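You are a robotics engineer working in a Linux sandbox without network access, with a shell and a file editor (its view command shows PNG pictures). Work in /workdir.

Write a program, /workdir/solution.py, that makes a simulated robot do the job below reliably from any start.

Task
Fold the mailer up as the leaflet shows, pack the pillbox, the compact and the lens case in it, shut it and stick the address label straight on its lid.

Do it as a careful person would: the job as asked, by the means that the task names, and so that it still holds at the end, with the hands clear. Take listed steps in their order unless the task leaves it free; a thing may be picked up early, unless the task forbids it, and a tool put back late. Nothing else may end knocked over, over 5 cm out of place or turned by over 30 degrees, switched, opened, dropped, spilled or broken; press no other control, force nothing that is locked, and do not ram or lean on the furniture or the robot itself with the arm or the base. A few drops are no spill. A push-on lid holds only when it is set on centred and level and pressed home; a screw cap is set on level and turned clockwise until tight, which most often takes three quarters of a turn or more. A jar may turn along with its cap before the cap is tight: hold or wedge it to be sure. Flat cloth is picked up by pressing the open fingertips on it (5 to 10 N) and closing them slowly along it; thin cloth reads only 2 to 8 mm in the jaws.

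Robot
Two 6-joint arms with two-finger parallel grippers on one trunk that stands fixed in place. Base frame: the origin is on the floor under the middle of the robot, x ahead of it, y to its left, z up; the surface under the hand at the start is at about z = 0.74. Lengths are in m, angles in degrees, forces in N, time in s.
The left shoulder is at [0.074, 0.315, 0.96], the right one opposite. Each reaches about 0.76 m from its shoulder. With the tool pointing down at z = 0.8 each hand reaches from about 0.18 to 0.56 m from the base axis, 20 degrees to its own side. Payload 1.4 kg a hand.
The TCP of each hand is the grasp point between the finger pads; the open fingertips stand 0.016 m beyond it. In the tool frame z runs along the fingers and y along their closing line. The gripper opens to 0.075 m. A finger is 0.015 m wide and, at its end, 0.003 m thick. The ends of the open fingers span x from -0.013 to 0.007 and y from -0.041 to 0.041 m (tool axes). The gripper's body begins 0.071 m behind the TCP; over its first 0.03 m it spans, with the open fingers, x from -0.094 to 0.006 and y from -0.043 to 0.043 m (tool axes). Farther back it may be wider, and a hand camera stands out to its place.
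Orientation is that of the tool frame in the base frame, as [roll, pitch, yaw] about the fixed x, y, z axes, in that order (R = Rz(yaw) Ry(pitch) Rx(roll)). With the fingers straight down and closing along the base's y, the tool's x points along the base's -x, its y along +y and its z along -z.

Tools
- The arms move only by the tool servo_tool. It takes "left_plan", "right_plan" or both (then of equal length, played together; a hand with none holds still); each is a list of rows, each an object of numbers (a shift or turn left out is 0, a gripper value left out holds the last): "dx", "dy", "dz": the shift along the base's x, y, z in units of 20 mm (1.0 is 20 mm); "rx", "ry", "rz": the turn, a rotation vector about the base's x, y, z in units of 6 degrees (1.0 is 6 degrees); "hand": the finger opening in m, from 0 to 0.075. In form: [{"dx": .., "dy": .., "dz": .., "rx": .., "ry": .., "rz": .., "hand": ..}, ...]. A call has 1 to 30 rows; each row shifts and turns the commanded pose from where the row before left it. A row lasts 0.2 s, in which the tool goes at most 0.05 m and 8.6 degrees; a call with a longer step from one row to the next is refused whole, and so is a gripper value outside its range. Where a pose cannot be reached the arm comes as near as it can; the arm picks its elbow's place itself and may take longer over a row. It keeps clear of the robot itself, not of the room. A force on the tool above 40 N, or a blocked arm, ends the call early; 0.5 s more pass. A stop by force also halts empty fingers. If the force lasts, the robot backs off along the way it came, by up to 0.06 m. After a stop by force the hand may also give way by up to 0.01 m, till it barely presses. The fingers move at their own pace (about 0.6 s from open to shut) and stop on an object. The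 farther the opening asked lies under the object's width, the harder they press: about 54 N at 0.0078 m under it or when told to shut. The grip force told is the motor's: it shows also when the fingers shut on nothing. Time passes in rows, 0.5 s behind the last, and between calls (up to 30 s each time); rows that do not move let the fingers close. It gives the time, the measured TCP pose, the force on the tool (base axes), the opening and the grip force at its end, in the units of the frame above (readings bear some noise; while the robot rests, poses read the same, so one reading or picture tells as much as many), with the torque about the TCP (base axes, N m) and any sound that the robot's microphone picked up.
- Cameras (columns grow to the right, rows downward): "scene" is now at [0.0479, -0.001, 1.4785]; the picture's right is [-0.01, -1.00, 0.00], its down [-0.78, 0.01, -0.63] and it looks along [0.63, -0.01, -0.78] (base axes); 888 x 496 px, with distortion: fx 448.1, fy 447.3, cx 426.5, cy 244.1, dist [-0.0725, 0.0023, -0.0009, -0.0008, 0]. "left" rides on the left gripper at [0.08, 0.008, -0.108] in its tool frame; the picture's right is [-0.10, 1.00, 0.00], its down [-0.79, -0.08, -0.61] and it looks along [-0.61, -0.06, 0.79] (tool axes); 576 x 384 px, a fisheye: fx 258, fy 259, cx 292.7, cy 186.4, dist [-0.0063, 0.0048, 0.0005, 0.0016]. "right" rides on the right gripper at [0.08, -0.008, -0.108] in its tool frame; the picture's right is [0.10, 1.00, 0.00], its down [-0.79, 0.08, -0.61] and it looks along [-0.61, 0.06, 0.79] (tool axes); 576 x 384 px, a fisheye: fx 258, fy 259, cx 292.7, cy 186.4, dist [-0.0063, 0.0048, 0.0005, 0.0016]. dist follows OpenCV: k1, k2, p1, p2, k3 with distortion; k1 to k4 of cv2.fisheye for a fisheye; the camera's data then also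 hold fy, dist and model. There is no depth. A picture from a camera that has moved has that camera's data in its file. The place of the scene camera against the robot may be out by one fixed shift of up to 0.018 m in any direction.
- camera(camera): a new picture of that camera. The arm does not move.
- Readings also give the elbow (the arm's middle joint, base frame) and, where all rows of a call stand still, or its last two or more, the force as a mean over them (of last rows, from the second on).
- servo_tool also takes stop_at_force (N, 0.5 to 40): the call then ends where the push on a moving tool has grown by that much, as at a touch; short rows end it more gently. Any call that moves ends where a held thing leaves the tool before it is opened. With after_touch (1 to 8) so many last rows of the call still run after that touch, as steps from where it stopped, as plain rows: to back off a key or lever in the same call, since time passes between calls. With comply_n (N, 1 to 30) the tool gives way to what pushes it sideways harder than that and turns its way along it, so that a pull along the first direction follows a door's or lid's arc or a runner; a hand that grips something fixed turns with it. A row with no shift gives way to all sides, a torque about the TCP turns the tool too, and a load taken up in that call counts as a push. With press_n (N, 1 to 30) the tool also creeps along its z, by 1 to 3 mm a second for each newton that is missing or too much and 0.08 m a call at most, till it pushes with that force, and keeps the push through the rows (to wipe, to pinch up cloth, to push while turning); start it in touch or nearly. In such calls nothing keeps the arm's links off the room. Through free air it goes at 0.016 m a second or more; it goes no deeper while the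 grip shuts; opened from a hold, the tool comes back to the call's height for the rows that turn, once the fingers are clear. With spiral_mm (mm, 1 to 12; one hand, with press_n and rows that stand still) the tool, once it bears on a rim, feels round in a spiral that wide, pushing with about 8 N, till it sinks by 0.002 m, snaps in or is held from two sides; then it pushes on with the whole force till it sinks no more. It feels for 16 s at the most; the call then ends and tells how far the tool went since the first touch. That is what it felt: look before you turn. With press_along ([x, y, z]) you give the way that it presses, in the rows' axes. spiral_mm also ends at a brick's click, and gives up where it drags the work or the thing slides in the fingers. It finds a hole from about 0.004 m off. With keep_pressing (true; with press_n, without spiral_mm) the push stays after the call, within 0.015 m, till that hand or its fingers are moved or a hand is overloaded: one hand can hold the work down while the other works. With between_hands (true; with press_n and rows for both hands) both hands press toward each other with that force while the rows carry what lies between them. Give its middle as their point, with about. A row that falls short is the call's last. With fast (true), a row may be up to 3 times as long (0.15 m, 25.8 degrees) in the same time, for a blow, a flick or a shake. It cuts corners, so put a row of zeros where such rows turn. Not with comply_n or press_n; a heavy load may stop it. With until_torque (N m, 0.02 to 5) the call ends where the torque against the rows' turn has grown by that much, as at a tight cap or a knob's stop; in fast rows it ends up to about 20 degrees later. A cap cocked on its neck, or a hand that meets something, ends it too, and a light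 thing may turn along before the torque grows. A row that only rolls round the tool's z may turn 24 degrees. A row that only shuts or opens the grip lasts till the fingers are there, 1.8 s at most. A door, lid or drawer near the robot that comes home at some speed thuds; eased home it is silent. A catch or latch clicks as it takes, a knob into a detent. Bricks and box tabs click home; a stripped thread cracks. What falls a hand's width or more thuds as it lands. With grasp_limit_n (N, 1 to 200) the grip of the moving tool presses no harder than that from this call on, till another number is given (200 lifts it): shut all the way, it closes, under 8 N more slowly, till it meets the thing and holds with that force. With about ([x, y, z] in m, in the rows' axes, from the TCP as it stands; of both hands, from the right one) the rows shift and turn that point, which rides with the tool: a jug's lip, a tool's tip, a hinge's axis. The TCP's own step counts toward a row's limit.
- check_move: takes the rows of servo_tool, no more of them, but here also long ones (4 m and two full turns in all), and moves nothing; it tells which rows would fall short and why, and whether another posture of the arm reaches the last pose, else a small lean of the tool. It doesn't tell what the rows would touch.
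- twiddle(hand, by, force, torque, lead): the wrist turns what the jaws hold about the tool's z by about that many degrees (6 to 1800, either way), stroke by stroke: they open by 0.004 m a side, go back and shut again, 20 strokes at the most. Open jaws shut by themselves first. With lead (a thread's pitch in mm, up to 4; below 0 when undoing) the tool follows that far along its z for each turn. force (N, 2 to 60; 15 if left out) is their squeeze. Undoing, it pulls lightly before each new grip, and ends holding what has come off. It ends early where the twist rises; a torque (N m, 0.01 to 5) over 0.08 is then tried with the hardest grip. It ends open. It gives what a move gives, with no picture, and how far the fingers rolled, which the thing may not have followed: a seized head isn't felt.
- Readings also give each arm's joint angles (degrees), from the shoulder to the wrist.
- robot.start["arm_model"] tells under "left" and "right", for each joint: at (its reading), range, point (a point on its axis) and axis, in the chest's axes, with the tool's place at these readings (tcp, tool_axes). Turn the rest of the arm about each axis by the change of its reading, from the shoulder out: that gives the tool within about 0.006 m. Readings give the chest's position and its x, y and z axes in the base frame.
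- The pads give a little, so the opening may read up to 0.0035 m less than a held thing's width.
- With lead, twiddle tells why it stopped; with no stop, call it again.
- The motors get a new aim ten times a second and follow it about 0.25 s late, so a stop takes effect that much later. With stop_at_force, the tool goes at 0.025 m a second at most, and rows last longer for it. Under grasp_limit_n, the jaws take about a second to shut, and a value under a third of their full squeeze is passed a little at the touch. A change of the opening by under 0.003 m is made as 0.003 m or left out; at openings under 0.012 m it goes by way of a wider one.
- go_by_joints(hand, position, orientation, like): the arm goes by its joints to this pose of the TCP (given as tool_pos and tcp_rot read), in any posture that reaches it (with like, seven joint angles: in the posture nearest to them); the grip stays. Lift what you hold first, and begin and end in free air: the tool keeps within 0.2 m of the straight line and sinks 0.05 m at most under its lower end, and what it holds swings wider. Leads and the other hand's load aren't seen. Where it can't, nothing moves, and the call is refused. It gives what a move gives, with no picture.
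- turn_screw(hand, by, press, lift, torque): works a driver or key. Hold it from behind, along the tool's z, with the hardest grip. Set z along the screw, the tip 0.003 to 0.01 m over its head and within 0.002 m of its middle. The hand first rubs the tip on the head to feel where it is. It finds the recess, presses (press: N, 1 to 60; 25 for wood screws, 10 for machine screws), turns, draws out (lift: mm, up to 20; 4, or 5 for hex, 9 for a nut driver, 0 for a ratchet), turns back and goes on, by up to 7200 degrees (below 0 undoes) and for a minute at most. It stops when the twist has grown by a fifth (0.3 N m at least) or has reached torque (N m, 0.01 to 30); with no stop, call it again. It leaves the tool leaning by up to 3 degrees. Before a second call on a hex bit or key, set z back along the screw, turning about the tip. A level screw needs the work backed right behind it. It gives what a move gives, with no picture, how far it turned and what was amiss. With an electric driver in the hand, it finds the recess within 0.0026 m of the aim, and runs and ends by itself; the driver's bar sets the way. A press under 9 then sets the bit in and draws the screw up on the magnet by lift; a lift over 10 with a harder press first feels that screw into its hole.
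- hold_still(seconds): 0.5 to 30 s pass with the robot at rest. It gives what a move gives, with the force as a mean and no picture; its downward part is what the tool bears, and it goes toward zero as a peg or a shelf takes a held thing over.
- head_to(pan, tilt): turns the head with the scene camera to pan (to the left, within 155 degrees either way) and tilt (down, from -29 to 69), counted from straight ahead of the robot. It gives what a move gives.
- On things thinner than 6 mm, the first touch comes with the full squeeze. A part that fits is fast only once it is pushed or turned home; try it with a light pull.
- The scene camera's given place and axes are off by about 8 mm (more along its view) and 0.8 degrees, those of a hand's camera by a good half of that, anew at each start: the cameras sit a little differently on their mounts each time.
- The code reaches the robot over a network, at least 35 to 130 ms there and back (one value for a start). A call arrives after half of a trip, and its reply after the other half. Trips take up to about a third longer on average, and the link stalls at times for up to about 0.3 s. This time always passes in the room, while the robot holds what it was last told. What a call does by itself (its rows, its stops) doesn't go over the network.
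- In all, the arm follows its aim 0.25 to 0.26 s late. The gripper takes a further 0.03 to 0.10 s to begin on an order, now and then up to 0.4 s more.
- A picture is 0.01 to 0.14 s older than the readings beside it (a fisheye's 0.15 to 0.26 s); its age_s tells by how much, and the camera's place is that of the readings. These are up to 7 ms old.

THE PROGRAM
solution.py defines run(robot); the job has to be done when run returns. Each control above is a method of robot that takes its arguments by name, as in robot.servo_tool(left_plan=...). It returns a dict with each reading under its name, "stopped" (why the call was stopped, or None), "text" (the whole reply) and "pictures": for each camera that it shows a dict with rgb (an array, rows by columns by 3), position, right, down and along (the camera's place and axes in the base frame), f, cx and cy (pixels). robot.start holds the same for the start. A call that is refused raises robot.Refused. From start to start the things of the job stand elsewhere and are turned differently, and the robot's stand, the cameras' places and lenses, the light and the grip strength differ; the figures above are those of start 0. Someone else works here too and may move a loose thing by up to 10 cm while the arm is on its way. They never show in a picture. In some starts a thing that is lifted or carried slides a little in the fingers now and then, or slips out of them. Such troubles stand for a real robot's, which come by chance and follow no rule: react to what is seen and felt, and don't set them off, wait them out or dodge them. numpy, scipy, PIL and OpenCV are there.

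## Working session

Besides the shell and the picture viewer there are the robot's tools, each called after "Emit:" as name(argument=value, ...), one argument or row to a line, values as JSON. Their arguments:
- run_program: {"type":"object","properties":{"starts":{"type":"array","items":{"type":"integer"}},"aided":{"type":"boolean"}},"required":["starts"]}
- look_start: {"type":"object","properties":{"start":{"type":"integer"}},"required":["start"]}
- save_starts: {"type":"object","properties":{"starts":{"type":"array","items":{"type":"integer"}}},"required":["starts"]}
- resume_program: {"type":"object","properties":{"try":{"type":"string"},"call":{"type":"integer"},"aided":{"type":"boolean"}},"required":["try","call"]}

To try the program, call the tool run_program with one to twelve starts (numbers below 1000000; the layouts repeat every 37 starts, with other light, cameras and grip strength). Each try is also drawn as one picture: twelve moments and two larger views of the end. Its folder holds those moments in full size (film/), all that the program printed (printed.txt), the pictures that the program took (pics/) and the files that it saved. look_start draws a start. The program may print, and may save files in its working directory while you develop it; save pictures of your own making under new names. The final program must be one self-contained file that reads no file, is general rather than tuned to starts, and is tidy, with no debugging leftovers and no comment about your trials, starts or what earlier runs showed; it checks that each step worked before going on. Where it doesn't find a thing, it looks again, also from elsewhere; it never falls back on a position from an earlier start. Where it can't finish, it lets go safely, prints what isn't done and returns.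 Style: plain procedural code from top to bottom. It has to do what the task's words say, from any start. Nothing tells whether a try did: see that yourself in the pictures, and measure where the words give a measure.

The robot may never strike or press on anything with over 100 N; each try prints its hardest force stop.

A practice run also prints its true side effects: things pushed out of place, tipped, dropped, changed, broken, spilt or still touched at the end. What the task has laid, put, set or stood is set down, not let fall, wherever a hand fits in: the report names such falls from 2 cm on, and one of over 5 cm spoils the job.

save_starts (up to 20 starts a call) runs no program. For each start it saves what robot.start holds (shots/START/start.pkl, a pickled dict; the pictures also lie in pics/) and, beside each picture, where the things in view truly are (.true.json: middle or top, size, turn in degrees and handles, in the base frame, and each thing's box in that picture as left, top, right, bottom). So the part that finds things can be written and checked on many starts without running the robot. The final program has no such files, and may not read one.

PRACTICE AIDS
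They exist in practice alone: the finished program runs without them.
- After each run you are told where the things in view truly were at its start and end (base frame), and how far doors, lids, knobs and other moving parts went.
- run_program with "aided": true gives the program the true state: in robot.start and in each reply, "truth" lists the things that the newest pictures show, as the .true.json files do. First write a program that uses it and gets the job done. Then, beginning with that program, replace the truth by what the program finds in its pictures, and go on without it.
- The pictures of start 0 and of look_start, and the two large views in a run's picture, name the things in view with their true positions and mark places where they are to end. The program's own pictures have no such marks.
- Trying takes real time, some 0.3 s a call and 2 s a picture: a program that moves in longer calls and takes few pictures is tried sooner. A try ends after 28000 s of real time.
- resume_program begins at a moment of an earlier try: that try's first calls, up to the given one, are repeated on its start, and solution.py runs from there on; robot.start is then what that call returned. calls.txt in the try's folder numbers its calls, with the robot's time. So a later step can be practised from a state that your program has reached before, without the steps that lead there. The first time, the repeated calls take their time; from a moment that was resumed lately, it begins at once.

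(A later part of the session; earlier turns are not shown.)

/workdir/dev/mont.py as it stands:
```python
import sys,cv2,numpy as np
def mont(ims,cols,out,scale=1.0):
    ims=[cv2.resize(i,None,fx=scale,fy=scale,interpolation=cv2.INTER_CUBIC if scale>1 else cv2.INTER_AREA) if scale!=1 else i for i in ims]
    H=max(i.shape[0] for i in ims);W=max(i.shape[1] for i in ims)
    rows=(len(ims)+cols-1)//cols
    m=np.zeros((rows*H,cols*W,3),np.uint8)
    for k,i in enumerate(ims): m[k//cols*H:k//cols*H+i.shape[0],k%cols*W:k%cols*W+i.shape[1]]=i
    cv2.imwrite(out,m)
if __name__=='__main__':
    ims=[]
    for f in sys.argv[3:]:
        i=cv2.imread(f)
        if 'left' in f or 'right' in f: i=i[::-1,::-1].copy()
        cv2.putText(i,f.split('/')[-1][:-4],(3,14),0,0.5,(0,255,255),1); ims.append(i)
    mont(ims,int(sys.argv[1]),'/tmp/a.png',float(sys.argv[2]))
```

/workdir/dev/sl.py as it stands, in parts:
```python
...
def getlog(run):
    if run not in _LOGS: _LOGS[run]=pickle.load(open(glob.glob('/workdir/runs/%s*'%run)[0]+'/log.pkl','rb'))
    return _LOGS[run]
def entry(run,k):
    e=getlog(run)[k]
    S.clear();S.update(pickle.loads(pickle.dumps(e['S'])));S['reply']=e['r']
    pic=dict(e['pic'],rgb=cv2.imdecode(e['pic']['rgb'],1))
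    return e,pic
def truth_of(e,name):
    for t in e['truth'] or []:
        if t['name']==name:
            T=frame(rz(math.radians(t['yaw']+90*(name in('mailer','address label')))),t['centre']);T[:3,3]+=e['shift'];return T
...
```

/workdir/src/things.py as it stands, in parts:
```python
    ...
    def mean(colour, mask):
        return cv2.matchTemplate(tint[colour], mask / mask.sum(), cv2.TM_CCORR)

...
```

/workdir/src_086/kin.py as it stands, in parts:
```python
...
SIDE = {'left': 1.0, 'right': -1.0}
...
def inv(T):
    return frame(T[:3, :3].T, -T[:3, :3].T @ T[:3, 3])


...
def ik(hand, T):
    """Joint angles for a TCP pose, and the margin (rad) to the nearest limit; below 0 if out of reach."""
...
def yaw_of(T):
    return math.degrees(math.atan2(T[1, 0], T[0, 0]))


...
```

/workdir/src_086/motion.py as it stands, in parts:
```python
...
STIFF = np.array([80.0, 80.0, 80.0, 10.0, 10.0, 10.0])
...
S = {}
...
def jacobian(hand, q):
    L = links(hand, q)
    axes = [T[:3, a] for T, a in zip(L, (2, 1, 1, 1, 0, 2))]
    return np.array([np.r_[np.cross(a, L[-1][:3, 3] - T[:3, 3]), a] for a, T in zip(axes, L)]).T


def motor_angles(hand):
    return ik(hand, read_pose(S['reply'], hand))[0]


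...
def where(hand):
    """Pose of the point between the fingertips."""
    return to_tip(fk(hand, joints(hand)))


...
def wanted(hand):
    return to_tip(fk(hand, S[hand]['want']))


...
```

Emit:
run_program(
  starts=[147,132,139,146,123,125,112,113,121,134],
  aided=true,
)

```text
start 147: the program ran to its end; ended at 186 s after 97 calls; force stops 0; side effects: none; picture: runs/089_start147/film.png
truly, at the start (base frame, m): mailer middle [0.459, 0.001, 0.741], turned -35.0 degrees; pillbox middle [0.491, 0.332, 0.759], turned 90.0 degrees; mailer inside top [0.461, 0.004, 0.743], turned -35.0 degrees; compact middle [0.571, 0.332, 0.758], turned 90.0 degrees; lens case middle [0.651, 0.332, 0.758], turned 90.0 degrees; address label middle [0.431, -0.405, 0.815], turned -112.0 degrees; mailer front wall middle [0.409, -0.071, 0.741], turned to 0.0 degrees (shut 90.0, open 0.0); mailer left front ear middle [0.319, -0.007, 0.741], turned to -0.0 degrees (shut 90.0, open 0.0); mailer right front ear middle [0.499, -0.133, 0.741], turned to -0.0 degrees (shut 90.0, open 0.0); mailer left outer wall middle [0.361, 0.07, 0.741], turned to -0.0 degrees (shut 90.0, open 0.0); mailer left wall top middle [0.333, 0.09, 0.741], turned to 0.0 degrees (shut 90.0, open 0.0); mailer left inner wall middle [0.305, 0.11, 0.741], turned to 0.0 degrees (shut 90.0, open 0.0); mailer right outer wall middle [0.557, -0.068, 0.741], turned to -0.0 degrees (shut 90.0, open 0.0); mailer back wall middle [0.51, 0.073, 0.741], turned to -0.0 degrees (shut 90.0, open 0.0); mailer left back ear middle [0.419, 0.135, 0.741], turned to 0.0 degrees (shut 90.0, open 0.0); mailer right wall top middle [0.586, -0.089, 0.741], turned to 0.0 degrees (shut 90.0, open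 0.0)
truly, at the end (base frame, m): mailer middle [0.388, 0.0, 0.742], turned -79.0 degrees; pillbox middle [0.491, 0.332, 0.759], turned 90.0 degrees; mailer inside top [0.392, 0.001, 0.743], turned -79.0 degrees; compact middle [0.571, 0.332, 0.758], turned 90.0 degrees; lens case middle [0.651, 0.332, 0.758], turned 90.0 degrees; address label middle [0.431, -0.405, 0.815], turned -112.0 degrees; label feeder middle [0.466, -0.42, 0.777], turned -112.0 degrees; mailer left inner wall middle [0.354, 0.186, 0.742], turned to 0.1 degrees (shut 90.0, open 0.0); mailer right inner wall middle [0.423, -0.186, 0.742], turned to 0.1 degrees (shut 90.0, open 0.0); mailer left wall top middle [0.36, 0.152, 0.742], turned to -0.1 degrees (shut 90.0, open 0.0); mailer right wall top middle [0.416, -0.152, 0.742], turned to -0.1 degrees (shut 90.0, open 0.0); mailer right front ear middle [0.323, -0.124, 0.742], turned to 0.0 degrees (shut 90.0, open 0.0); mailer right outer wall middle [0.41, -0.118, 0.742], turned to 0.0 degrees (shut 90.0, open 0.0); mailer left outer wall middle [0.366, 0.118, 0.742], turned to 0.0 degrees (shut 90.0, open 0.0); lost property board middle [0.576, 0.332, 0.745], turned 90.0 degrees; mailer left front ear middle [0.283, 0.092, 0.742], turned to 0.0 degrees (shut 90.0, open 0.0)
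truly, parts that move: mailer front wall turns from 90 (shut) to 0 (open) degrees: 0 at the start, 0 to 0 on the way, 0 at the end; mailer left front ear turns from 90 (shut) to 0 (open) degrees: -0 at the start, -0 to -0 on the way, 0 at the end; mailer right front ear turns from 90 (shut) to 0 (open) degrees: -0 at the start, -0 to -0 on the way, 0 at the end; mailer left outer wall turns from 90 (shut) to 0 (open) degrees: -0 at the start, -0 to -0 on the way, 0 at the end; mailer left wall top turns from 90 (shut) to 0 (open) degrees: 0 at the start, -0.1 to 0 on the way, -0.1 at the end; mailer left inner wall turns from 90 (shut) to 0 (open) degrees: 0 at the start, 0 to 0.1 on the way, 0.1 at the end; mailer right outer wall turns from 90 (shut) to 0 (open) degrees: -0 at the start, -0 to -0 on the way, 0 at the end; mailer back wall turns from 90 (shut) to 0 (open) degrees: -0 at the start, -0 to -0 on the way, -0 at the end

start 132: the program ran to its end; ended at 140 s after 80 calls; force stops 0; side effects: none; picture: runs/089_start132/film.png
truly, at the start (base frame, m): mailer middle [0.372, 0.006, 0.741], turned -105.0 degrees; pillbox middle [0.612, 0.245, 0.759], turned -123.0 degrees; mailer inside top [0.375, 0.005, 0.743], turned -105.0 degrees; compact middle [0.544, 0.288, 0.758], turned -123.0 degrees; lens case middle [0.477, 0.332, 0.758], turned -123.0 degrees; address label middle [0.342, -0.439, 0.815], turned -83.0 degrees; mailer right front ear middle [0.259, -0.077, 0.741], turned to -0.0 degrees (shut 90.0, open 0.0); mailer right outer wall middle [0.34, -0.11, 0.741], turned to -0.0 degrees (shut 90.0, open 0.0); mailer right wall top middle [0.331, -0.143, 0.741], turned to 0.0 degrees (shut 90.0, open 0.0); mailer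 front wall middle [0.287, 0.029, 0.741], turned to 0.0 degrees (shut 90.0, open 0.0); mailer right inner wall middle [0.322, -0.176, 0.741], turned to 0.0 degrees (shut 90.0, open 0.0); mailer right back ear middle [0.426, -0.123, 0.741], turned to 0.0 degrees (shut 90.0, open 0.0); mailer back wall middle [0.457, -0.017, 0.741], turned to -0.0 degrees (shut 90.0, open 0.0); mailer left front ear middle [0.317, 0.135, 0.741], turned to -0.0 degrees (shut 90.0, open 0.0); mailer left outer wall middle [0.403, 0.122, 0.741], turned to -0.0 degrees (shut 90.0, open 0.0); mailer right lid wing middle [0.514, -0.136, 0.741], turned to 0.0 degrees (shut 90.0, open 0.0)
truly, at the end (base frame, m): mailer middle [0.391, 0.0, 0.742], turned -94.0 degrees; pillbox middle [0.612, 0.245, 0.759], turned -123.0 degrees; mailer inside top [0.395, 0.0, 0.743], turned -94.0 degrees; compact middle [0.544, 0.288, 0.758], turned -123.0 degrees; lens case middle [0.477, 0.332, 0.758], turned -123.0 degrees; address label middle [0.342, -0.439, 0.815], turned -83.0 degrees; label feeder middle [0.379, -0.434, 0.777], turned -83.0 degrees; mailer right inner wall middle [0.377, -0.188, 0.742], turned to 0.1 degrees (shut 90.0, open 0.0); mailer right wall top middle [0.38, -0.154, 0.742], turned to -0.1 degrees (shut 90.0, open 0.0); mailer left inner wall middle [0.404, 0.189, 0.742], turned to 0.1 degrees (shut 90.0, open 0.0); mailer right outer wall middle [0.382, -0.119, 0.742], turned to 0.0 degrees (shut 90.0, open 0.0); mailer right front ear middle [0.296, -0.103, 0.742], turned to 0.0 degrees (shut 90.0, open 0.0); mailer left wall top middle [0.402, 0.155, 0.742], turned to -0.1 degrees (shut 90.0, open 0.0); lost property board middle [0.54, 0.291, 0.745], turned -123.0 degrees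; mailer left front ear middle [0.312, 0.116, 0.742], turned to 0.0 degrees (shut 90.0, open 0.0); mailer right back ear middle [0.469, -0.116, 0.742], turned to 0.0 degrees (shut 90.0, open 0.0)
truly, parts that move: mailer right front ear turns from 90 (shut) to 0 (open) degrees: -0 at the start, -0 to -0 on the way, 0 at the end; mailer right outer wall turns from 90 (shut) to 0 (open) degrees: -0 at the start, -0 to -0 on the way, 0 at the end; mailer right wall top turns from 90 (shut) to 0 (open) degrees: 0 at the start, -0.1 to 0 on the way, -0.1 at the end; mailer front wall turns from 90 (shut) to 0 (open) degrees: 0 at the start, 0 to 0 on the way, 0 at the end; mailer right inner wall turns from 90 (shut) to 0 (open) degrees: 0 at the start, 0 to 0.1 on the way, 0.1 at the end; mailer right back ear turns from 90 (shut) to 0 (open) degrees: 0 at the start, 0 to 0 on the way, 0 at the end; mailer back wall turns from 90 (shut) to 0 (open) degrees: -0 at the start, -0 to -0 on the way, -0 at the end; mailer left front ear turns from 90 (shut) to 0 (open) degrees: -0 at the start, -0 to -0 on the way, 0 at the end

start 139: the program ran to its end; ended at 185 s after 97 calls; force stops 0; side effects: none; picture: runs/089_start139/film.png
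truly, at the start (base frame, m): mailer middle [0.361, 0.04, 0.741], turned -131.0 degrees; pillbox middle [0.457, 0.363, 0.759], turned -103.0 degrees; mailer inside top [0.364, 0.038, 0.743], turned -131.0 degrees; compact middle [0.379, 0.381, 0.758], turned -103.0 degrees; lens case middle [0.301, 0.399, 0.758], turned -103.0 degrees; address label middle [0.357, -0.364, 0.815], turned -61.0 degrees; lost property board middle [0.374, 0.382, 0.745], turned -103.0 degrees; mailer right outer wall middle [0.282, -0.05, 0.741], turned to -0.0 degrees (shut 90.0, open 0.0); mailer right front ear middle [0.223, 0.015, 0.741], turned to -0.0 degrees (shut 90.0, open 0.0); mailer right wall top middle [0.259, -0.076, 0.741], turned to 0.0 degrees (shut 90.0, open 0.0); mailer right inner wall middle [0.237, -0.102, 0.741], turned to 0.0 degrees (shut 90.0, open 0.0); mailer front wall middle [0.295, 0.098, 0.741], turned to 0.0 degrees (shut 90.0, open 0.0); mailer right back ear middle [0.354, -0.099, 0.741], turned to 0.0 degrees (shut 90.0, open 0.0); mailer back wall middle [0.427, -0.018, 0.741], turned to -0.0 degrees (shut 90.0, open 0.0); mailer left front ear middle [0.368, 0.18, 0.741], turned to -0.0 degrees (shut 90.0, open 0.0); mailer right lid wing middle [0.427, -0.15, 0.741], turned to 0.0 degrees (shut 90.0, open 0.0)
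truly, at the end (base frame, m): mailer middle [0.365, 0.042, 0.742], turned -107.0 degrees; pillbox middle [0.457, 0.363, 0.759], turned -103.0 degrees; mailer inside top [0.369, 0.041, 0.743], turned -107.0 degrees; compact middle [0.379, 0.381, 0.758], turned -103.0 degrees; lens case middle [0.301, 0.399, 0.758], turned -103.0 degrees; address label middle [0.357, -0.364, 0.815], turned -61.0 degrees; label feeder middle [0.39, -0.345, 0.777], turned -61.0 degrees; lost property board middle [0.374, 0.382, 0.745], turned -103.0 degrees; mailer left inner wall middle [0.421, 0.223, 0.742], turned to 0.1 degrees (shut 90.0, open 0.0); mailer left front ear middle [0.315, 0.173, 0.742], turned to 0.0 degrees (shut 90.0, open 0.0); mailer left wall top middle [0.411, 0.19, 0.742], turned to -0.1 degrees (shut 90.0, open 0.0); mailer left outer wall middle [0.401, 0.157, 0.742], turned to -0.0 degrees (shut 90.0, open 0.0); mailer right inner wall middle [0.309, -0.138, 0.742], turned to 0.1 degrees (shut 90.0, open 0.0); mailer right wall top middle [0.319, -0.106, 0.742], turned to -0.1 degrees (shut 90.0, open 0.0); mailer front wall middle [0.281, 0.068, 0.742], turned to 0.0 degrees (shut 90.0, open 0.0); mailer left back ear middle [0.48, 0.121, 0.742], turned to 0.0 degrees (shut 90.0, open 0.0)
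truly, parts that move: mailer right outer wall turns from 90 (shut) to 0 (open) degrees: -0 at the start, -0 to -0 on the way, 0 at the end; mailer right front ear turns from 90 (shut) to 0 (open) degrees: -0 at the start, -0 to -0 on the way, 0 at the end; mailer right wall top turns from 90 (shut) to 0 (open) degrees: 0 at the start, -0.1 to 0 on the way, -0.1 at the end; mailer right inner wall turns from 90 (shut) to 0 (open) degrees: 0 at the start, 0 to 0.1 on the way, 0.1 at the end; mailer front wall turns from 90 (shut) to 0 (open) degrees: 0 at the start, 0 to 0 on the way, 0 at the end; mailer right back ear turns from 90 (shut) to 0 (open) degrees: 0 at the start, 0 to 0 on the way, 0 at the end; mailer back wall turns from 90 (shut) to 0 (open) degrees: -0 at the start, -0 to -0 on the way, -0 at the end; mailer left front ear turns from 90 (shut) to 0 (open) degrees: -0 at the start, -0 to -0 on the way, 0 at the end

start 146: the program ran to its end; ended at 186 s after 95 calls; force stops 0; side effects: none; picture: runs/089_start146/film.png
truly, at the start (base frame, m): mailer middle [0.513, 0.028, 0.741], turned -154.0 degrees; pillbox middle [0.492, 0.338, 0.759], turned -161.0 degrees; mailer inside top [0.515, 0.024, 0.743], turned -154.0 degrees; compact middle [0.466, 0.413, 0.758], turned -161.0 degrees; lens case middle [0.44, 0.489, 0.758], turned -161.0 degrees; address label middle [0.45, -0.366, 0.815], turned -76.0 degrees; label feeder middle [0.487, -0.356, 0.777], turned -76.0 degrees; lost property board middle [0.465, 0.418, 0.745], turned -161.0 degrees; mailer right lid wing middle [0.501, -0.174, 0.741], turned to 0.0 degrees (shut 90.0, open 0.0); mailer right back ear middle [0.453, -0.099, 0.741], turned to 0.0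 degrees (shut 90.0, open 0.0); mailer right inner wall middle [0.343, -0.056, 0.741], turned to 0.0 degrees (shut 90.0, open 0.0); mailer right wall top middle [0.374, -0.041, 0.741], turned to 0.0 degrees (shut 90.0, open 0.0); mailer tuck flap middle [0.627, -0.203, 0.741], turned to -0.0 degrees (shut 90.0, open 0.0); mailer right outer wall middle [0.405, -0.026, 0.741], turned to -0.0 degrees (shut 90.0, open 0.0)
truly, at the end (base frame, m): mailer middle [0.406, 0.011, 0.742], turned -93.0 degrees; pillbox middle [0.492, 0.338, 0.759], turned -161.0 degrees; mailer inside top [0.41, 0.011, 0.743], turned -93.0 degrees; compact middle [0.466, 0.413, 0.758], turned -161.0 degrees; lens case middle [0.44, 0.489, 0.758], turned -161.0 degrees; address label middle [0.45, -0.366, 0.815], turned -76.0 degrees; label feeder middle [0.487, -0.356, 0.777], turned -76.0 degrees; lost property board middle [0.465, 0.418, 0.745], turned -161.0 degrees; mailer left inner wall middle [0.417, 0.2, 0.742], turned to 0.1 degrees (shut 90.0, open 0.0); mailer right inner wall middle [0.394, -0.178, 0.742], turned to 0.1 degrees (shut 90.0, open 0.0); mailer left wall top middle [0.415, 0.166, 0.742], turned to -0.1 degrees (shut 90.0, open 0.0); mailer left front ear middle [0.326, 0.126, 0.742], turned to 0.0 degrees (shut 90.0, open 0.0); mailer right wall top middle [0.396, -0.143, 0.742], turned to -0.1 degrees (shut 90.0, open 0.0); mailer left outer wall middle [0.413, 0.131, 0.742], turned to 0.0 degrees (shut 90.0, open 0.0); mailer right front ear middle [0.313, -0.093, 0.742], turned to 0.0 degrees (shut 90.0, open 0.0); mailer right outer wall middle [0.399, -0.109, 0.742], turned to 0.0 degrees (shut 90.0, open 0.0)
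truly, parts that move: mailer right lid wing turns from 90 (shut) to 0 (open) degrees: 0 at the start, 0 to 0 on the way, 0 at the end; mailer right back ear turns from 90 (shut) to 0 (open) degrees: 0 at the start, 0 to 0 on the way, 0 at the end; mailer right inner wall turns from 90 (shut) to 0 (open) degrees: 0 at the start, 0 to 0.1 on the way, 0.1 at the end; mailer right wall top turns from 90 (shut) to 0 (open) degrees: 0 at the start, -0.1 to 0 on the way, -0.1 at the end; mailer tuck flap turns from 90 (shut) to 0 (open) degrees: -0 at the start, -0 to -0 on the way, -0 at the end; mailer right outer wall turns from 90 (shut) to 0 (open) degrees: -0 at the start, -0 to -0 on the way, 0 at the end; mailer front wall turns from 90 (shut) to 0 (open) degrees: 0 at the start, 0 to 0 on the way, 0 at the end; mailer right front ear turns from 90 (shut) to 0 (open) degrees: -0 at the start, -0 to -0 on the way, 0 at the end

start 123: the program ran to its end; ended at 180 s after 97 calls; force stops 0; side effects: none; picture: runs/089_start123/film.png
truly, at the start (base frame, m): mailer middle [0.417, -0.044, 0.741], turned -30.0 degrees; pillbox middle [0.483, 0.462, 0.759], turned 7.0 degrees; mailer inside top [0.419, -0.041, 0.743], turned -30.0 degrees; compact middle [0.493, 0.383, 0.758], turned 7.0 degrees; lens case middle [0.503, 0.304, 0.758], turned 7.0 degrees; address label middle [0.471, -0.375, 0.815], turned -93.0 degrees; mailer left front ear middle [0.279, -0.064, 0.741], turned to -0.0 degrees (shut 90.0, open 0.0); mailer left outer wall middle [0.313, 0.016, 0.741], turned to -0.0 degrees (shut 90.0, open 0.0); mailer left wall top middle [0.283, 0.033, 0.741], turned to -0.0 degrees (shut 90.0, open 0.0); mailer left inner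 wall middle [0.254, 0.05, 0.741], turned to -0.0 degrees (shut 90.0, open 0.0); mailer front wall middle [0.374, -0.12, 0.741], turned to 0.0 degrees (shut 90.0, open 0.0); mailer left back ear middle [0.365, 0.086, 0.741], turned to 0.0 degrees (shut 90.0, open 0.0); mailer back wall middle [0.461, 0.032, 0.741], turned to -0.0 degrees (shut 90.0, open 0.0); mailer right front ear middle [0.469, -0.174, 0.741], turned to -0.0 degrees (shut 90.0, open 0.0); mailer right outer wall middle [0.521, -0.104, 0.741], turned to -0.0 degrees (shut 90.0, open 0.0); lost property board middle [0.494, 0.378, 0.745], turned 7.0 degrees
truly, at the end (base frame, m): mailer middle [0.396, -0.021, 0.742], turned -85.0 degrees; pillbox middle [0.483, 0.462, 0.759], turned 7.0 degrees; mailer inside top [0.4, -0.021, 0.743], turned -85.0 degrees; compact middle [0.493, 0.383, 0.758], turned 7.0 degrees; lens case middle [0.503, 0.304, 0.758], turned 7.0 degrees; address label middle [0.471, -0.375, 0.815], turned -93.0 degrees; label feeder middle [0.509, -0.377, 0.777], turned -93.0 degrees; lost property board middle [0.494, 0.378, 0.745], turned 7.0 degrees; mailer right inner wall middle [0.413, -0.21, 0.742], turned to 0.2 degrees (shut 90.0, open 0.0); mailer right wall top middle [0.41, -0.176, 0.742], turned to -0.2 degrees (shut 90.0, open 0.0); mailer right front ear middle [0.319, -0.138, 0.742], turned to 0.0 degrees (shut 90.0, open 0.0); mailer left inner wall middle [0.379, 0.167, 0.742], turned to 0.1 degrees (shut 90.0, open 0.0); mailer right outer wall middle [0.407, -0.141, 0.742], turned to 0.0 degrees (shut 90.0, open 0.0); mailer left wall top middle [0.382, 0.133, 0.742], turned to -0.1 degrees (shut 90.0, open 0.0); mailer left front ear middle [0.3, 0.081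, 0.742], turned to 0.0 degrees (shut 90.0, open 0.0); mailer left outer wall middle [0.385, 0.098, 0.742], turned to 0.0 degrees (shut 90.0, open 0.0)
truly, parts that move: mailer left front ear turns from 90 (shut) to 0 (open) degrees: -0 at the start, -0 to -0 on the way, 0 at the end; mailer left outer wall turns from 90 (shut) to 0 (open) degrees: -0 at the start, -0 to -0 on the way, 0 at the end; mailer left wall top turns from 90 (shut) to 0 (open) degrees: -0 at the start, -0.1 to -0 on the way, -0.1 at the end; mailer left inner wall turns from 90 (shut) to 0 (open) degrees: -0 at the start, -0.1 to 0.1 on the way, 0.1 at the end; mailer front wall turns from 90 (shut) to 0 (open) degrees: 0 at the start, 0 to 0 on the way, 0 at the end; mailer left back ear turns from 90 (shut) to 0 (open) degrees: 0 at the start, 0 to 0 on the way, 0 at the end; mailer back wall turns from 90 (shut) to 0 (open) degrees: -0 at the start, -0 to -0 on the way, -0 at the end; mailer right front ear turns from 90 (shut) to 0 (open) degrees: -0 at the start, -0 to -0 on the way, 0 at the end

start 125: the program ran to its end; ended at 115 s after 67 calls; force stops 0; side effects: none; picture: runs/089_start125/film.png
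truly, at the start (base frame, m): mailer middle [0.374, 0.048, 0.741], turned -74.0 degrees; pillbox middle [0.591, 0.427, 0.759], turned -45.0 degrees; mailer inside top [0.377, 0.05, 0.743], turned -74.0 degrees; compact middle [0.535, 0.37, 0.758], turned -45.0 degrees; lens case middle [0.478, 0.314, 0.758], turned -45.0 degrees; address label middle [0.403, -0.327, 0.815], turned -97.0 degrees; mailer right front ear middle [0.32, -0.081, 0.741], turned to -0.0 degrees (shut 90.0, open 0.0); mailer front wall middle [0.289, 0.025, 0.741], turned to 0.0 degrees (shut 90.0, open 0.0); mailer right outer wall middle [0.406, -0.067, 0.741], turned to -0.0 degrees (shut 90.0, open 0.0); mailer right wall top middle [0.415, -0.101, 0.741], turned to 0.0 degrees (shut 90.0, open 0.0); mailer left front ear middle [0.26, 0.131, 0.741], turned to -0.0 degrees (shut 90.0, open 0.0); mailer right inner wall middle [0.425, -0.134, 0.741], turned to 0.0 degrees (shut 90.0, open 0.0); mailer right back ear middle [0.487, -0.034, 0.741], turned to 0.0 degrees (shut 90.0, open 0.0); mailer left outer wall middle [0.341, 0.164, 0.741], turned to -0.0 degrees (shut 90.0, open 0.0); mailer back wall middle [0.458, 0.072, 0.741], turned to -0.0 degrees (shut 90.0, open 0.0); mailer left wall top middle [0.332, 0.198, 0.741], turned to 0.0 degrees (shut 90.0, open 0.0)
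truly, at the end (base frame, m): mailer middle [0.394, 0.011, 0.742], turned -88.0 degrees; pillbox middle [0.591, 0.427, 0.759], turned -45.0 degrees; mailer inside top [0.398, 0.011, 0.743], turned -88.0 degrees; compact middle [0.535, 0.37, 0.758], turned -45.0 degrees; lens case middle [0.478, 0.314, 0.758], turned -45.0 degrees; address label middle [0.403, -0.327, 0.815], turned -97.0 degrees; label feeder middle [0.441, -0.331, 0.777], turned -97.0 degrees; mailer left inner wall middle [0.387, 0.2, 0.742], turned to 0.1 degrees (shut 90.0, open 0.0); lost property board middle [0.531, 0.367, 0.745], turned -45.0 degrees; mailer left wall top middle [0.388, 0.166, 0.742], turned to -0.1 degrees (shut 90.0, open 0.0); mailer right inner wall middle [0.402, -0.178, 0.742], turned to 0.1 degrees (shut 90.0, open 0.0); mailer left front ear middle [0.303, 0.118, 0.742], turned to 0.0 degrees (shut 90.0, open 0.0); mailer left outer wall middle [0.39, 0.131, 0.742], turned to 0.0 degrees (shut 90.0, open 0.0); mailer right wall top middle [0.401, -0.143, 0.742], turned to -0.0 degrees (shut 90.0, open 0.0); mailer right front ear middle [0.312, -0.102, 0.742], turned to 0.0 degrees (shut 90.0, open 0.0); mailer left back ear middle [0.477, 0.125, 0.742], turned to 0.0 degrees (shut 90.0, open 0.0)
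truly, parts that move: mailer right front ear turns from 90 (shut) to 0 (open) degrees: -0 at the start, -0 to -0 on the way, 0 at the end; mailer front wall turns from 90 (shut) to 0 (open) degrees: 0 at the start, 0 to 0 on the way, 0 at the end; mailer right outer wall turns from 90 (shut) to 0 (open) degrees: -0 at the start, -0 to -0 on the way, 0 at the end; mailer right wall top turns from 90 (shut) to 0 (open) degrees: 0 at the start, -0.1 to 0 on the way, -0 at the end; mailer left front ear turns from 90 (shut) to 0 (open) degrees: -0 at the start, -0 to -0 on the way, 0 at the end; mailer right inner wall turns from 90 (shut) to 0 (open) degrees: 0 at the start, 0 to 0.1 on the way, 0.1 at the end; mailer right back ear turns from 90 (shut) to 0 (open) degrees: 0 at the start, 0 to 0 on the way, 0 at the end; mailer left outer wall turns from 90 (shut) to 0 (open) degrees: -0 at the start, -0 to -0 on the way, 0 at the end

start 112: the program ran to its end; ended at 141 s after 77 calls; force stops 0; side effects: none; picture: runs/089_start112/film.png
truly, at the start (base frame, m): mailer middle [0.467, -0.1, 0.741], turned -35.0 degrees; pillbox middle [0.566, 0.264, 0.759], turned -82.0 degrees; mailer inside top [0.47, -0.097, 0.743], turned -35.0 degrees; compact middle [0.486, 0.253, 0.758], turned -82.0 degrees; lens case middle [0.407, 0.241, 0.758], turned -82.0 degrees; address label middle [0.466, -0.494, 0.815], turned -92.0 degrees; label feeder middle [0.504, -0.495, 0.777], turned -92.0 degrees; lost property board middle [0.481, 0.252, 0.745], turned -82.0 degrees; mailer right front ear middle [0.509, -0.234, 0.741], turned to -0.0 degrees (shut 90.0, open 0.0); mailer front wall middle [0.418, -0.172, 0.741], turned to 0.0 degrees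 (shut 90.0, open 0.0)
truly, at the end (base frame, m): mailer middle [0.39, -0.075, 0.742], turned -87.0 degrees; pillbox middle [0.566, 0.264, 0.759], turned -82.0 degrees; mailer inside top [0.394, -0.075, 0.743], turned -87.0 degrees; compact middle [0.486, 0.253, 0.758], turned -82.0 degrees; lens case middle [0.407, 0.241, 0.758], turned -82.0 degrees; address label middle [0.466, -0.494, 0.815], turned -92.0 degrees; mailer right inner wall middle [0.399, -0.264, 0.742], turned to 0.1 degrees (shut 90.0, open 0.0); mailer right wall top middle [0.398, -0.23, 0.742], turned to -0.0 degrees (shut 90.0, open 0.0); label feeder middle [0.504, -0.495, 0.777], turned -92.0 degrees; mailer right front ear middle [0.309, -0.189, 0.742], turned to 0.0 degrees (shut 90.0, open 0.0); mailer right outer wall middle [0.396, -0.195, 0.742], turned to 0.0 degrees (shut 90.0, open 0.0); lost property board middle [0.481, 0.252, 0.745], turned -82.0 degrees; mailer right back ear middle [0.482, -0.181, 0.742], turned to 0.0 degrees (shut 90.0, open 0.0); mailer left inner wall middle [0.38, 0.114, 0.741], turned to 0.1 degrees (shut 90.0, open 0.0); mailer front wall middle [0.302, -0.08, 0.742], turned to 0.0 degrees (shut 90.0, open 0.0)
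truly, parts that move: mailer right front ear turns from 90 (shut) to 0 (open) degrees: -0 at the start, -0 to -0 on the way, 0 at the end; mailer front wall turns from 90 (shut) to 0 (open) degrees: 0 at the start, 0 to 0 on the way, 0 at the end; mailer left front ear turns from 90 (shut) to 0 (open) degrees: -0 at the start, -0 to -0 on the way, 0 at the end; mailer left wall top turns from 90 (shut) to 0 (open) degrees: 0 at the start, -0.1 to 0 on the way, -0.1 at the end; mailer left inner wall turns from 90 (shut) to 0 (open) degrees: 0 at the start, 0 to 0.1 on the way, 0.1 at the end; mailer left outer wall turns from 90 (shut) to 0 (open) degrees: -0 at the start, -0 to -0 on the way, -0 at the end; mailer left back ear turns from 90 (shut) to 0 (open) degrees: 0 at the start, 0 to 0 on the way, 0 at the end; mailer left lid wing turns from 90 (shut) to 0 (open) degrees: 0 at the start, 0 to 0 on the way, 0 at the end

start 113: the program ran to its end; ended at 138 s after 77 calls; force stops 0; side effects: none; picture: runs/089_start113/film.png
truly, at the start (base frame, m): mailer middle [0.443, 0.011, 0.741], turned -142.0 degrees; pillbox middle [0.622, 0.494, 0.759], turned 12.0 degrees; mailer inside top [0.445, 0.008, 0.743], turned -142.0 degrees; compact middle [0.638, 0.416, 0.758], turned 12.0 degrees; lens case middle [0.654, 0.337, 0.758], turned 12.0 degrees; address label middle [0.476, -0.362, 0.815], turned -75.0 degrees; label feeder middle [0.513, -0.352, 0.777], turned -75.0 degrees; mailer right lid wing middle [0.472, -0.188, 0.741], turned to 0.0 degrees (shut 90.0, open 0.0); mailer right inner wall middle [0.294, -0.106, 0.741], turned to 0.0 degrees (shut 90.0, open 0.0); mailer right back ear middle [0.41, -0.125, 0.741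], turned to 0.0 degrees (shut 90.0, open 0.0); mailer right wall top middle [0.321, -0.084, 0.741], turned to 0.0 degrees (shut 90.0, open 0.0); mailer right outer wall middle [0.349, -0.063, 0.741], turned to -0.0 degrees (shut 90.0, open 0.0); mailer tuck flap middle [0.602, -0.191, 0.741], turned to -0.0 degrees (shut 90.0, open 0.0); mailer lid middle [0.551, -0.126, 0.741], turned to -0.0 degrees (shut 90.0, open 0.0)
truly, at the end (base frame, m): mailer middle [0.394, 0.012, 0.742], turned -98.0 degrees; pillbox middle [0.622, 0.494, 0.759], turned 12.0 degrees; mailer inside top [0.398, 0.012, 0.743], turned -98.0 degrees; compact middle [0.638, 0.416, 0.758], turned 12.0 degrees; lens case middle [0.654, 0.337, 0.758], turned 12.0 degrees; address label middle [0.476, -0.362, 0.815], turned -75.0 degrees; label feeder middle [0.513, -0.352, 0.777], turned -75.0 degrees; mailer left inner wall middle [0.42, 0.2, 0.742], turned to 0.0 degrees (shut 90.0, open 0.0); mailer right inner wall middle [0.367, -0.175, 0.742], turned to 0.0 degrees (shut 90.0, open 0.0); mailer left wall top middle [0.416, 0.166, 0.742], turned to -0.0 degrees (shut 90.0, open 0.0); mailer left front ear middle [0.324, 0.133, 0.742], turned to 0.0 degrees (shut 90.0, open 0.0); mailer right wall top middle [0.372, -0.141, 0.742], turned to -0.0 degrees (shut 90.0, open 0.0); mailer left outer wall middle [0.411, 0.131, 0.742], turned to -0.0 degrees (shut 90.0, open 0.0); mailer right outer wall middle [0.377, -0.106, 0.742], turned to 0.0 degrees (shut 90.0, open 0.0); mailer right front ear middle [0.293, -0.084, 0.742], turned to 0.0 degrees (shut 90.0, open 0.0)
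truly, parts that move: mailer right lid wing turns from 90 (shut) to 0 (open) degrees: 0 at the start, 0 to 0 on the way, 0 at the end; mailer right inner wall turns from 90 (shut) to 0 (open) degrees: 0 at the start, 0 to 0.1 on the way, 0 at the end; mailer right back ear turns from 90 (shut) to 0 (open) degrees: 0 at the start, 0 to 0 on the way, 0 at the end; mailer right wall top turns from 90 (shut) to 0 (open) degrees: 0 at the start, -0.1 to 0 on the way, -0 at the end; mailer right outer wall turns from 90 (shut) to 0 (open) degrees: -0 at the start, -0 to -0 on the way, 0 at the end; mailer tuck flap turns from 90 (shut) to 0 (open) degrees: -0 at the start, -0 to -0 on the way, -0 at the end; mailer lid turns from 90 (shut) to 0 (open) degrees: -0 at the start, -0 to -0 on the way, -0 at the end; mailer left front ear turns from 90 (shut) to 0 (open) degrees: -0 at the start, -0 to -0 on the way, 0 at the end

start 121: the program ran to its end; ended at 143 s after 75 calls; force stops 0; side effects: none; picture: runs/089_start121/film.png
truly, at the start (base frame, m): mailer middle [0.463, -0.09, 0.741], turned -149.0 degrees; pillbox middle [0.598, 0.348, 0.759], turned -10.0 degrees; mailer inside top [0.465, -0.093, 0.743], turned -149.0 degrees; compact middle [0.584, 0.27, 0.758], turned -10.0 degrees; lens case middle [0.569, 0.191, 0.758], turned -10.0 degrees; address label middle [0.423, -0.521, 0.815], turned -98.0 degrees; mailer right wall top middle [0.33, -0.169, 0.741], turned to 0.0 degrees (shut 90.0, open 0.0); mailer right inner wall middle [0.3, -0.187, 0.741], turned to 0.0 degrees (shut 90.0, open 0.0); mailer right outer wall middle [0.36, -0.151, 0.741], turned to -0.0 degrees (shut 90.0, open 0.0); mailer right front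 ear middle [0.324, -0.072, 0.741], turned to -0.0 degrees (shut 90.0, open 0.0); mailer right back ear middle [0.413, -0.221, 0.741], turned to 0.0 degrees (shut 90.0, open 0.0); mailer front wall middle [0.418, -0.015, 0.741], turned to 0.0 degrees (shut 90.0, open 0.0); mailer back wall middle [0.508, -0.166, 0.741], turned to -0.0 degrees (shut 90.0, open 0.0); mailer right lid wing middle [0.466, -0.291, 0.741], turned to 0.0 degrees (shut 90.0, open 0.0); mailer lid middle [0.552, -0.24, 0.741], turned to -0.0 degrees (shut 90.0, open 0.0); mailer left front ear middle [0.513, 0.041, 0.741], turned to -0.0 degrees (shut 90.0, open 0.0)
truly, at the end (base frame, m): mailer middle [0.409, -0.021, 0.742], turned -94.0 degrees; pillbox middle [0.604, 0.358, 0.759], turned -13.0 degrees; mailer inside top [0.413, -0.021, 0.743], turned -94.0 degrees; compact middle [0.586, 0.28, 0.758], turned -13.0 degrees; lens case middle [0.568, 0.202, 0.758], turned -13.0 degrees; address label middle [0.423, -0.521, 0.815], turned -98.0 degrees; label feeder middle [0.461, -0.526, 0.777], turned -98.0 degrees; mailer right inner wall middle [0.398, -0.21, 0.742], turned to 0.1 degrees (shut 90.0, open 0.0); mailer right wall top middle [0.4, -0.176, 0.742], turned to -0.1 degrees (shut 90.0, open 0.0); mailer left inner wall middle [0.421, 0.168, 0.742], turned to 0.1 degrees (shut 90.0, open 0.0); mailer right front ear middle [0.316, -0.125, 0.742], turned to 0.0 degrees (shut 90.0, open 0.0); mailer right outer wall middle [0.402, -0.141, 0.742], turned to 0.0 degrees (shut 90.0, open 0.0); mailer left wall top middle [0.419, 0.134, 0.742], turned to -0.1 degrees (shut 90.0, open 0.0); mailer left front ear middle [0.33, 0.094, 0.742], turned to 0.0 degrees (shut 90.0, open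 0.0); lost property board middle [0.585, 0.277, 0.745], turned -14.0 degrees; mailer right back ear middle [0.489, -0.136, 0.742], turned to 0.1 degrees (shut 90.0, open 0.0)
truly, parts that move: mailer right wall top turns from 90 (shut) to 0 (open) degrees: 0 at the start, -0.1 to 0 on the way, -0.1 at the end; mailer right inner wall turns from 90 (shut) to 0 (open) degrees: 0 at the start, 0 to 0.1 on the way, 0.1 at the end; mailer right outer wall turns from 90 (shut) to 0 (open) degrees: -0 at the start, -0 to -0 on the way, 0 at the end; mailer right front ear turns from 90 (shut) to 0 (open) degrees: -0 at the start, -0 to -0 on the way, 0 at the end; mailer right back ear turns from 90 (shut) to 0 (open) degrees: 0 at the start, 0 to 0.1 on the way, 0.1 at the end; mailer front wall turns from 90 (shut) to 0 (open) degrees: 0 at the start, 0 to 0 on the way, 0 at the end; mailer back wall turns from 90 (shut) to 0 (open) degrees: -0 at the start, -0 to -0 on the way, -0 at the end; mailer right lid wing turns from 90 (shut) to 0 (open) degrees: 0 at the start, 0 to 0 on the way, 0 at the end

start 134: the program ran to its end; ended at 114 s after 66 calls; force stops 0; side effects: none; picture: runs/089_start134/film.png
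truly, at the start (base frame, m): mailer middle [0.381, 0.038, 0.741], turned -76.0 degrees; pillbox middle [0.558, 0.475, 0.759], turned -26.0 degrees; mailer inside top [0.385, 0.039, 0.743], turned -76.0 degrees; compact middle [0.522, 0.403, 0.758], turned -26.0 degrees; lens case middle [0.487, 0.332, 0.758], turned -26.0 degrees; address label middle [0.348, -0.372, 0.815], turned -76.0 degrees; mailer front wall middle [0.296, 0.017, 0.741], turned to 0.0 degrees (shut 90.0, open 0.0); mailer right front ear middle [0.323, -0.09, 0.741], turned to -0.0 degrees (shut 90.0, open 0.0); mailer right outer wall middle [0.41, -0.079, 0.741], turned to -0.0 degrees (shut 90.0, open 0.0); mailer right wall top middle [0.418, -0.113, 0.741], turned to 0.0 degrees (shut 90.0, open 0.0); mailer left front ear middle [0.271, 0.124, 0.741], turned to -0.0 degrees (shut 90.0, open 0.0); mailer right inner wall middle [0.426, -0.146, 0.741], turned to 0.0 degrees (shut 90.0, open 0.0); mailer left outer wall middle [0.353, 0.154, 0.741], turned to -0.0 degrees (shut 90.0, open 0.0); mailer right back ear middle [0.491, -0.049, 0.741], turned to 0.0 degrees (shut 90.0, open 0.0); mailer back wall middle [0.467, 0.058, 0.741], turned to -0.0 degrees (shut 90.0, open 0.0); mailer left wall top middle [0.345, 0.188, 0.741], turned to 0.0 degrees (shut 90.0, open 0.0)
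truly, at the end (base frame, m): mailer middle [0.4, 0.006, 0.742], turned -87.0 degrees; pillbox middle [0.558, 0.475, 0.759], turned -26.0 degrees; mailer inside top [0.404, 0.006, 0.743], turned -87.0 degrees; compact middle [0.522, 0.403, 0.758], turned -26.0 degrees; lens case middle [0.487, 0.332, 0.758], turned -26.0 degrees; address label middle [0.348, -0.372, 0.815], turned -76.0 degrees; label feeder middle [0.384, -0.363, 0.777], turned -76.0 degrees; mailer left inner wall middle [0.388, 0.195, 0.742], turned to 0.1 degrees (shut 90.0, open 0.0); lost property board middle [0.52, 0.399, 0.745], turned -26.0 degrees; mailer right inner wall middle [0.411, -0.183, 0.742], turned to 0.0 degrees (shut 90.0, open 0.0); mailer left wall top middle [0.39, 0.16, 0.742], turned to -0.0 degrees (shut 90.0, open 0.0); mailer right wall top middle [0.409, -0.149, 0.742], turned to -0.0 degrees (shut 90.0, open 0.0); mailer left front ear middle [0.306, 0.11, 0.742], turned to 0.0 degrees (shut 90.0, open 0.0); mailer right front ear middle [0.32, -0.109, 0.742], turned to 0.0 degrees (shut 90.0, open 0.0); mailer left outer wall middle [0.392, 0.126, 0.742], turned to -0.0 degrees (shut 90.0, open 0.0); mailer right outer wall middle [0.407, -0.114, 0.742], turned to 0.0 degrees (shut 90.0, open 0.0)
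truly, parts that move: mailer front wall turns from 90 (shut) to 0 (open) degrees: 0 at the start, 0 to 0 on the way, 0 at the end; mailer right front ear turns from 90 (shut) to 0 (open) degrees: -0 at the start, -0 to -0 on the way, 0 at the end; mailer right outer wall turns from 90 (shut) to 0 (open) degrees: -0 at the start, -0 to -0 on the way, 0 at the end; mailer right wall top turns from 90 (shut) to 0 (open) degrees: 0 at the start, -0.1 to 0 on the way, -0 at the end; mailer left front ear turns from 90 (shut) to 0 (open) degrees: -0 at the start, -0 to -0 on the way, 0 at the end; mailer right inner wall turns from 90 (shut) to 0 (open) degrees: 0 at the start, 0 to 0.1 on the way, 0 at the end; mailer left outer wall turns from 90 (shut) to 0 (open) degrees: -0 at the start, -0 to -0 on the way, -0 at the end; mailer right back ear turns from 90 (shut) to 0 (open) degrees: 0 at the start, 0 to 0 on the way, 0 at the end
```

```bash
cd /workdir && cat > dev/t36.py <<'E'
exec(open('/workdir/dev/sl.py').read())
for run in sys.argv[1:]:
    L=getlog(run)
    for k,e in enumerate(L):
        if e['tag'] in('pressed','dragged') and k<27:
            e,pic=entry(run,k)
            out=[]
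            M=truth_of(e,'mailer')
            for hand in SIDE:
                H=S[hand];q=motor_angles(hand);qa=ik(hand,H['aim'])[0]
                lead=H['trail'].mean(0)+H['way']*(np.diff(H['trail'],axis=0)[0]/2)
                tau=STIFF*(qa-q-lead)
                J=jacobian(hand,q)
                F=np.linalg.lstsq(J[:3].T,tau,rcond=None)[0]
                p=(inv(M)@where(hand))[:2,3]*1000 if M is not None else np.zeros(2)
                if p[1]*SIDE[hand]<0: p=-p
                if e['tag']=='pressed': out+=[hand[0],'on',p.round()]
                else: out+= [hand[0],'on',p.round(),'F',F,'push',H['push'][:2],'off',((where(hand)-wanted(hand))[:3,3]*1000).round()]
            print(run[-3:],e['tag'][0],M[:2,3].round(3)*1000,'%.0f'%((yaw_of(M)+90)%180-90),*out)
E
python3 dev/t36.py 089_start{147,139,123,132,112,121}; grep -h "work place" runs/089_start{147,139,123,132,112,121}/log.txt | tr '\n' ' '
```

```text
147 p [459. -15.] 55 l on [ 36. 171.] r on [  23. -171.]
147 d [384. -30.] 28 l on [157. 135.] F [-1.7  0.4 -1.8] push [ 2.7 -0.2] off [19. -2. -0.] r on [ -19. -156.] F [-2.8  0.  -5.3] push [-2.7 -0.4] off [ 0. -1. -1.]
147 p [384. -30.] 28 l on [ 34. 175.] r on [  24. -167.]
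147 d [374. -24.] 17 l on [100. 168.] F [ 4.6  0.2 -6.4] push [2.7 0.3] off [-20.   1.  -4.] r on [  14. -164.] F [-0.9  0.9 -6.9] push [-2.7  0.4] off [-4. -1. -1.]
147 p [373. -24.] 17 l on [ 34. 173.] r on [  23. -167.]
147 d [379. -20.] 14 l on [ 91. 167.] F [ 4.7  0.1 -6.7] push [2.7 0.3] off [-13.  -1.  -3.] r on [  20. -165.] F [-0.1  1.5 -6.3] push [-1.   0.9] off [-2. -1. -1.]
139 p [360.  45.] -41 l on [ 27. 171.] r on [  30. -171.]
139 d [349.  56.] -25 l on [ 18. 170.] F [-2.1 -0.2 -6.3] push [-2.7  0.4] off [-4.  2. -1.] r on [ 126. -162.] F [ 8.3 -0.  -9.1] push [2.7 0. ] off [-46.  -5.  -4.]
139 p [348.  56.] -24 l on [ 30. 170.] r on [  32. -171.]
139 d [354.  51.] -20 l on [ 30. 169.] F [-0.8 -1.2 -5.9] push [-1.  -1.4] off [-0. -1. -0.] r on [  92. -170.] F [ 8.9 -1.4 -8.5] push [ 2.7 -0.3] off [-59.  -1.  -5.]
139 p [354.  51.] -20 l on [ 28. 169.] r on [  31. -172.]
139 d [359.  49.] -19 l on [ 27. 169.] F [ 0.8 -1.2 -6.5] push [-0.2 -1.1] off [-1. -0. -1.] r on [ 106. -165.] F [ 5.9 -0.3 -7.2] push [ 2.7 -0.2] off [-35.  -2.  -4.]
123 p [421. -49.] 60 l on [ 34. 172.] r on [  26. -169.]
123 d [363. -54.] 30 l on [121. 163.] F [ 9.   2.2 -8.1] push [2.7 0.1] off [-54.  -3.  -6.] r on [  -7. -157.] F [-1.2  1.1 -7.2] push [-2.7 -0.2] off [-4. -4. -1.]
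123 p [363. -54.] 30 l on [ 32. 173.] r on [  22. -168.]
123 d [366. -41.] 17 l on [ 85. 169.] F [ 8.3  1.9 -8.4] push [2.7 0.4] off [-42.  -5.  -5.] r on [  20. -164.] F [-1.2  1.7 -6.8] push [-2.5  1.1] off [-6. -3. -1.]
123 p [366. -41.] 17 l on [ 33. 171.] r on [  26. -169.]
123 d [385. -32.] 10 l on [ 71. 170.] F [ 4.4  1.4 -5.4] push [2.7 0.4] off [-14.  -3.  -5.] r on [  28. -167.] F [-2.   2.1 -4.7] push [-0.2  1.5] off [ 2. -2.  0.]
132 p [373. -13.] -15 l on [ 38. 168.] r on [  19. -172.]
132 d [385. -16.] -7 l on [ 35. 168.] F [-2.2 -0.9 -5.6] push [-2.2 -0.2] off [-0.  1. -2.] r on [  66. -173.] F [ 3.9 -0.  -4.7] push [ 2.7 -0.1] off [-11.  -1.  -5.]
132 p [385. -16.] -7 l on [ 36. 169.] r on [  22. -172.]
132 d [392. -18.] -4 l on [ 38. 167.] F [-0.9 -1.2 -5.5] push [-0.5 -0.3] off [ 1.  2. -1.] r on [  63. -171.] F [ 1.1 -1.  -2.6] push [ 2.7 -0.2] off [ 2.  2. -4.]
112 p [ 479. -101.] 55 l on [ 27. 172.] r on [  31. -167.]
112 d [387. -92.] 20 l on [ 73. 180.] F [  9.3   0.3 -10.2] push [2.7 0.2] off [-46.   2.  -4.] r on [ -14. -155.] F [-0.1  0.6 -8.4] push [-2.7 -0.1] off [-13.  -2.  -1.]
112 p [387. -92.] 20 l on [ 25. 172.] r on [  30. -170.]
112 d [402. -76.] 3 l on [ 43. 174.] F [ 3.6 -0.3 -6.9] push [2.7 0.4] off [-4. -0. -1.] r on [  21. -167.] F [-2.2  0.8 -6.3] push [-2.6  0.7] off [-8. -1. -1.]
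121 p [458. -93.] -59 l on [ 33. 169.] r on [  26. -173.]
121 d [391. -37.] -20 l on [-14. 189.] F [-1.   3.3 -5. ] push [0.  2.7] off [ 2.  1. -0.] r on [  96. -150.] F [ 0.6  5.9 -6.2] push [0.  2.7] off [-10. -16.  -2.]
121 p [388. -35.] -21 l on [ 30. 170.] r on [  27. -170.]
121 d [404. -24.] -4 l on [ 21. 174.] F [-0.8  1.9 -6.5] push [-1.4  2.3] off [-3.  3. -1.] r on [  50. -167.] F [ 1.6  0.1 -5.2] push [2.6 0.7] off [2. 1. 1.]
56/100 work place -0.005 55/98 work place 0.030 55/94 work place -0.020 58/98 work place -0.025 55/95 work place -0.070 53/96 work place -0.025 
```

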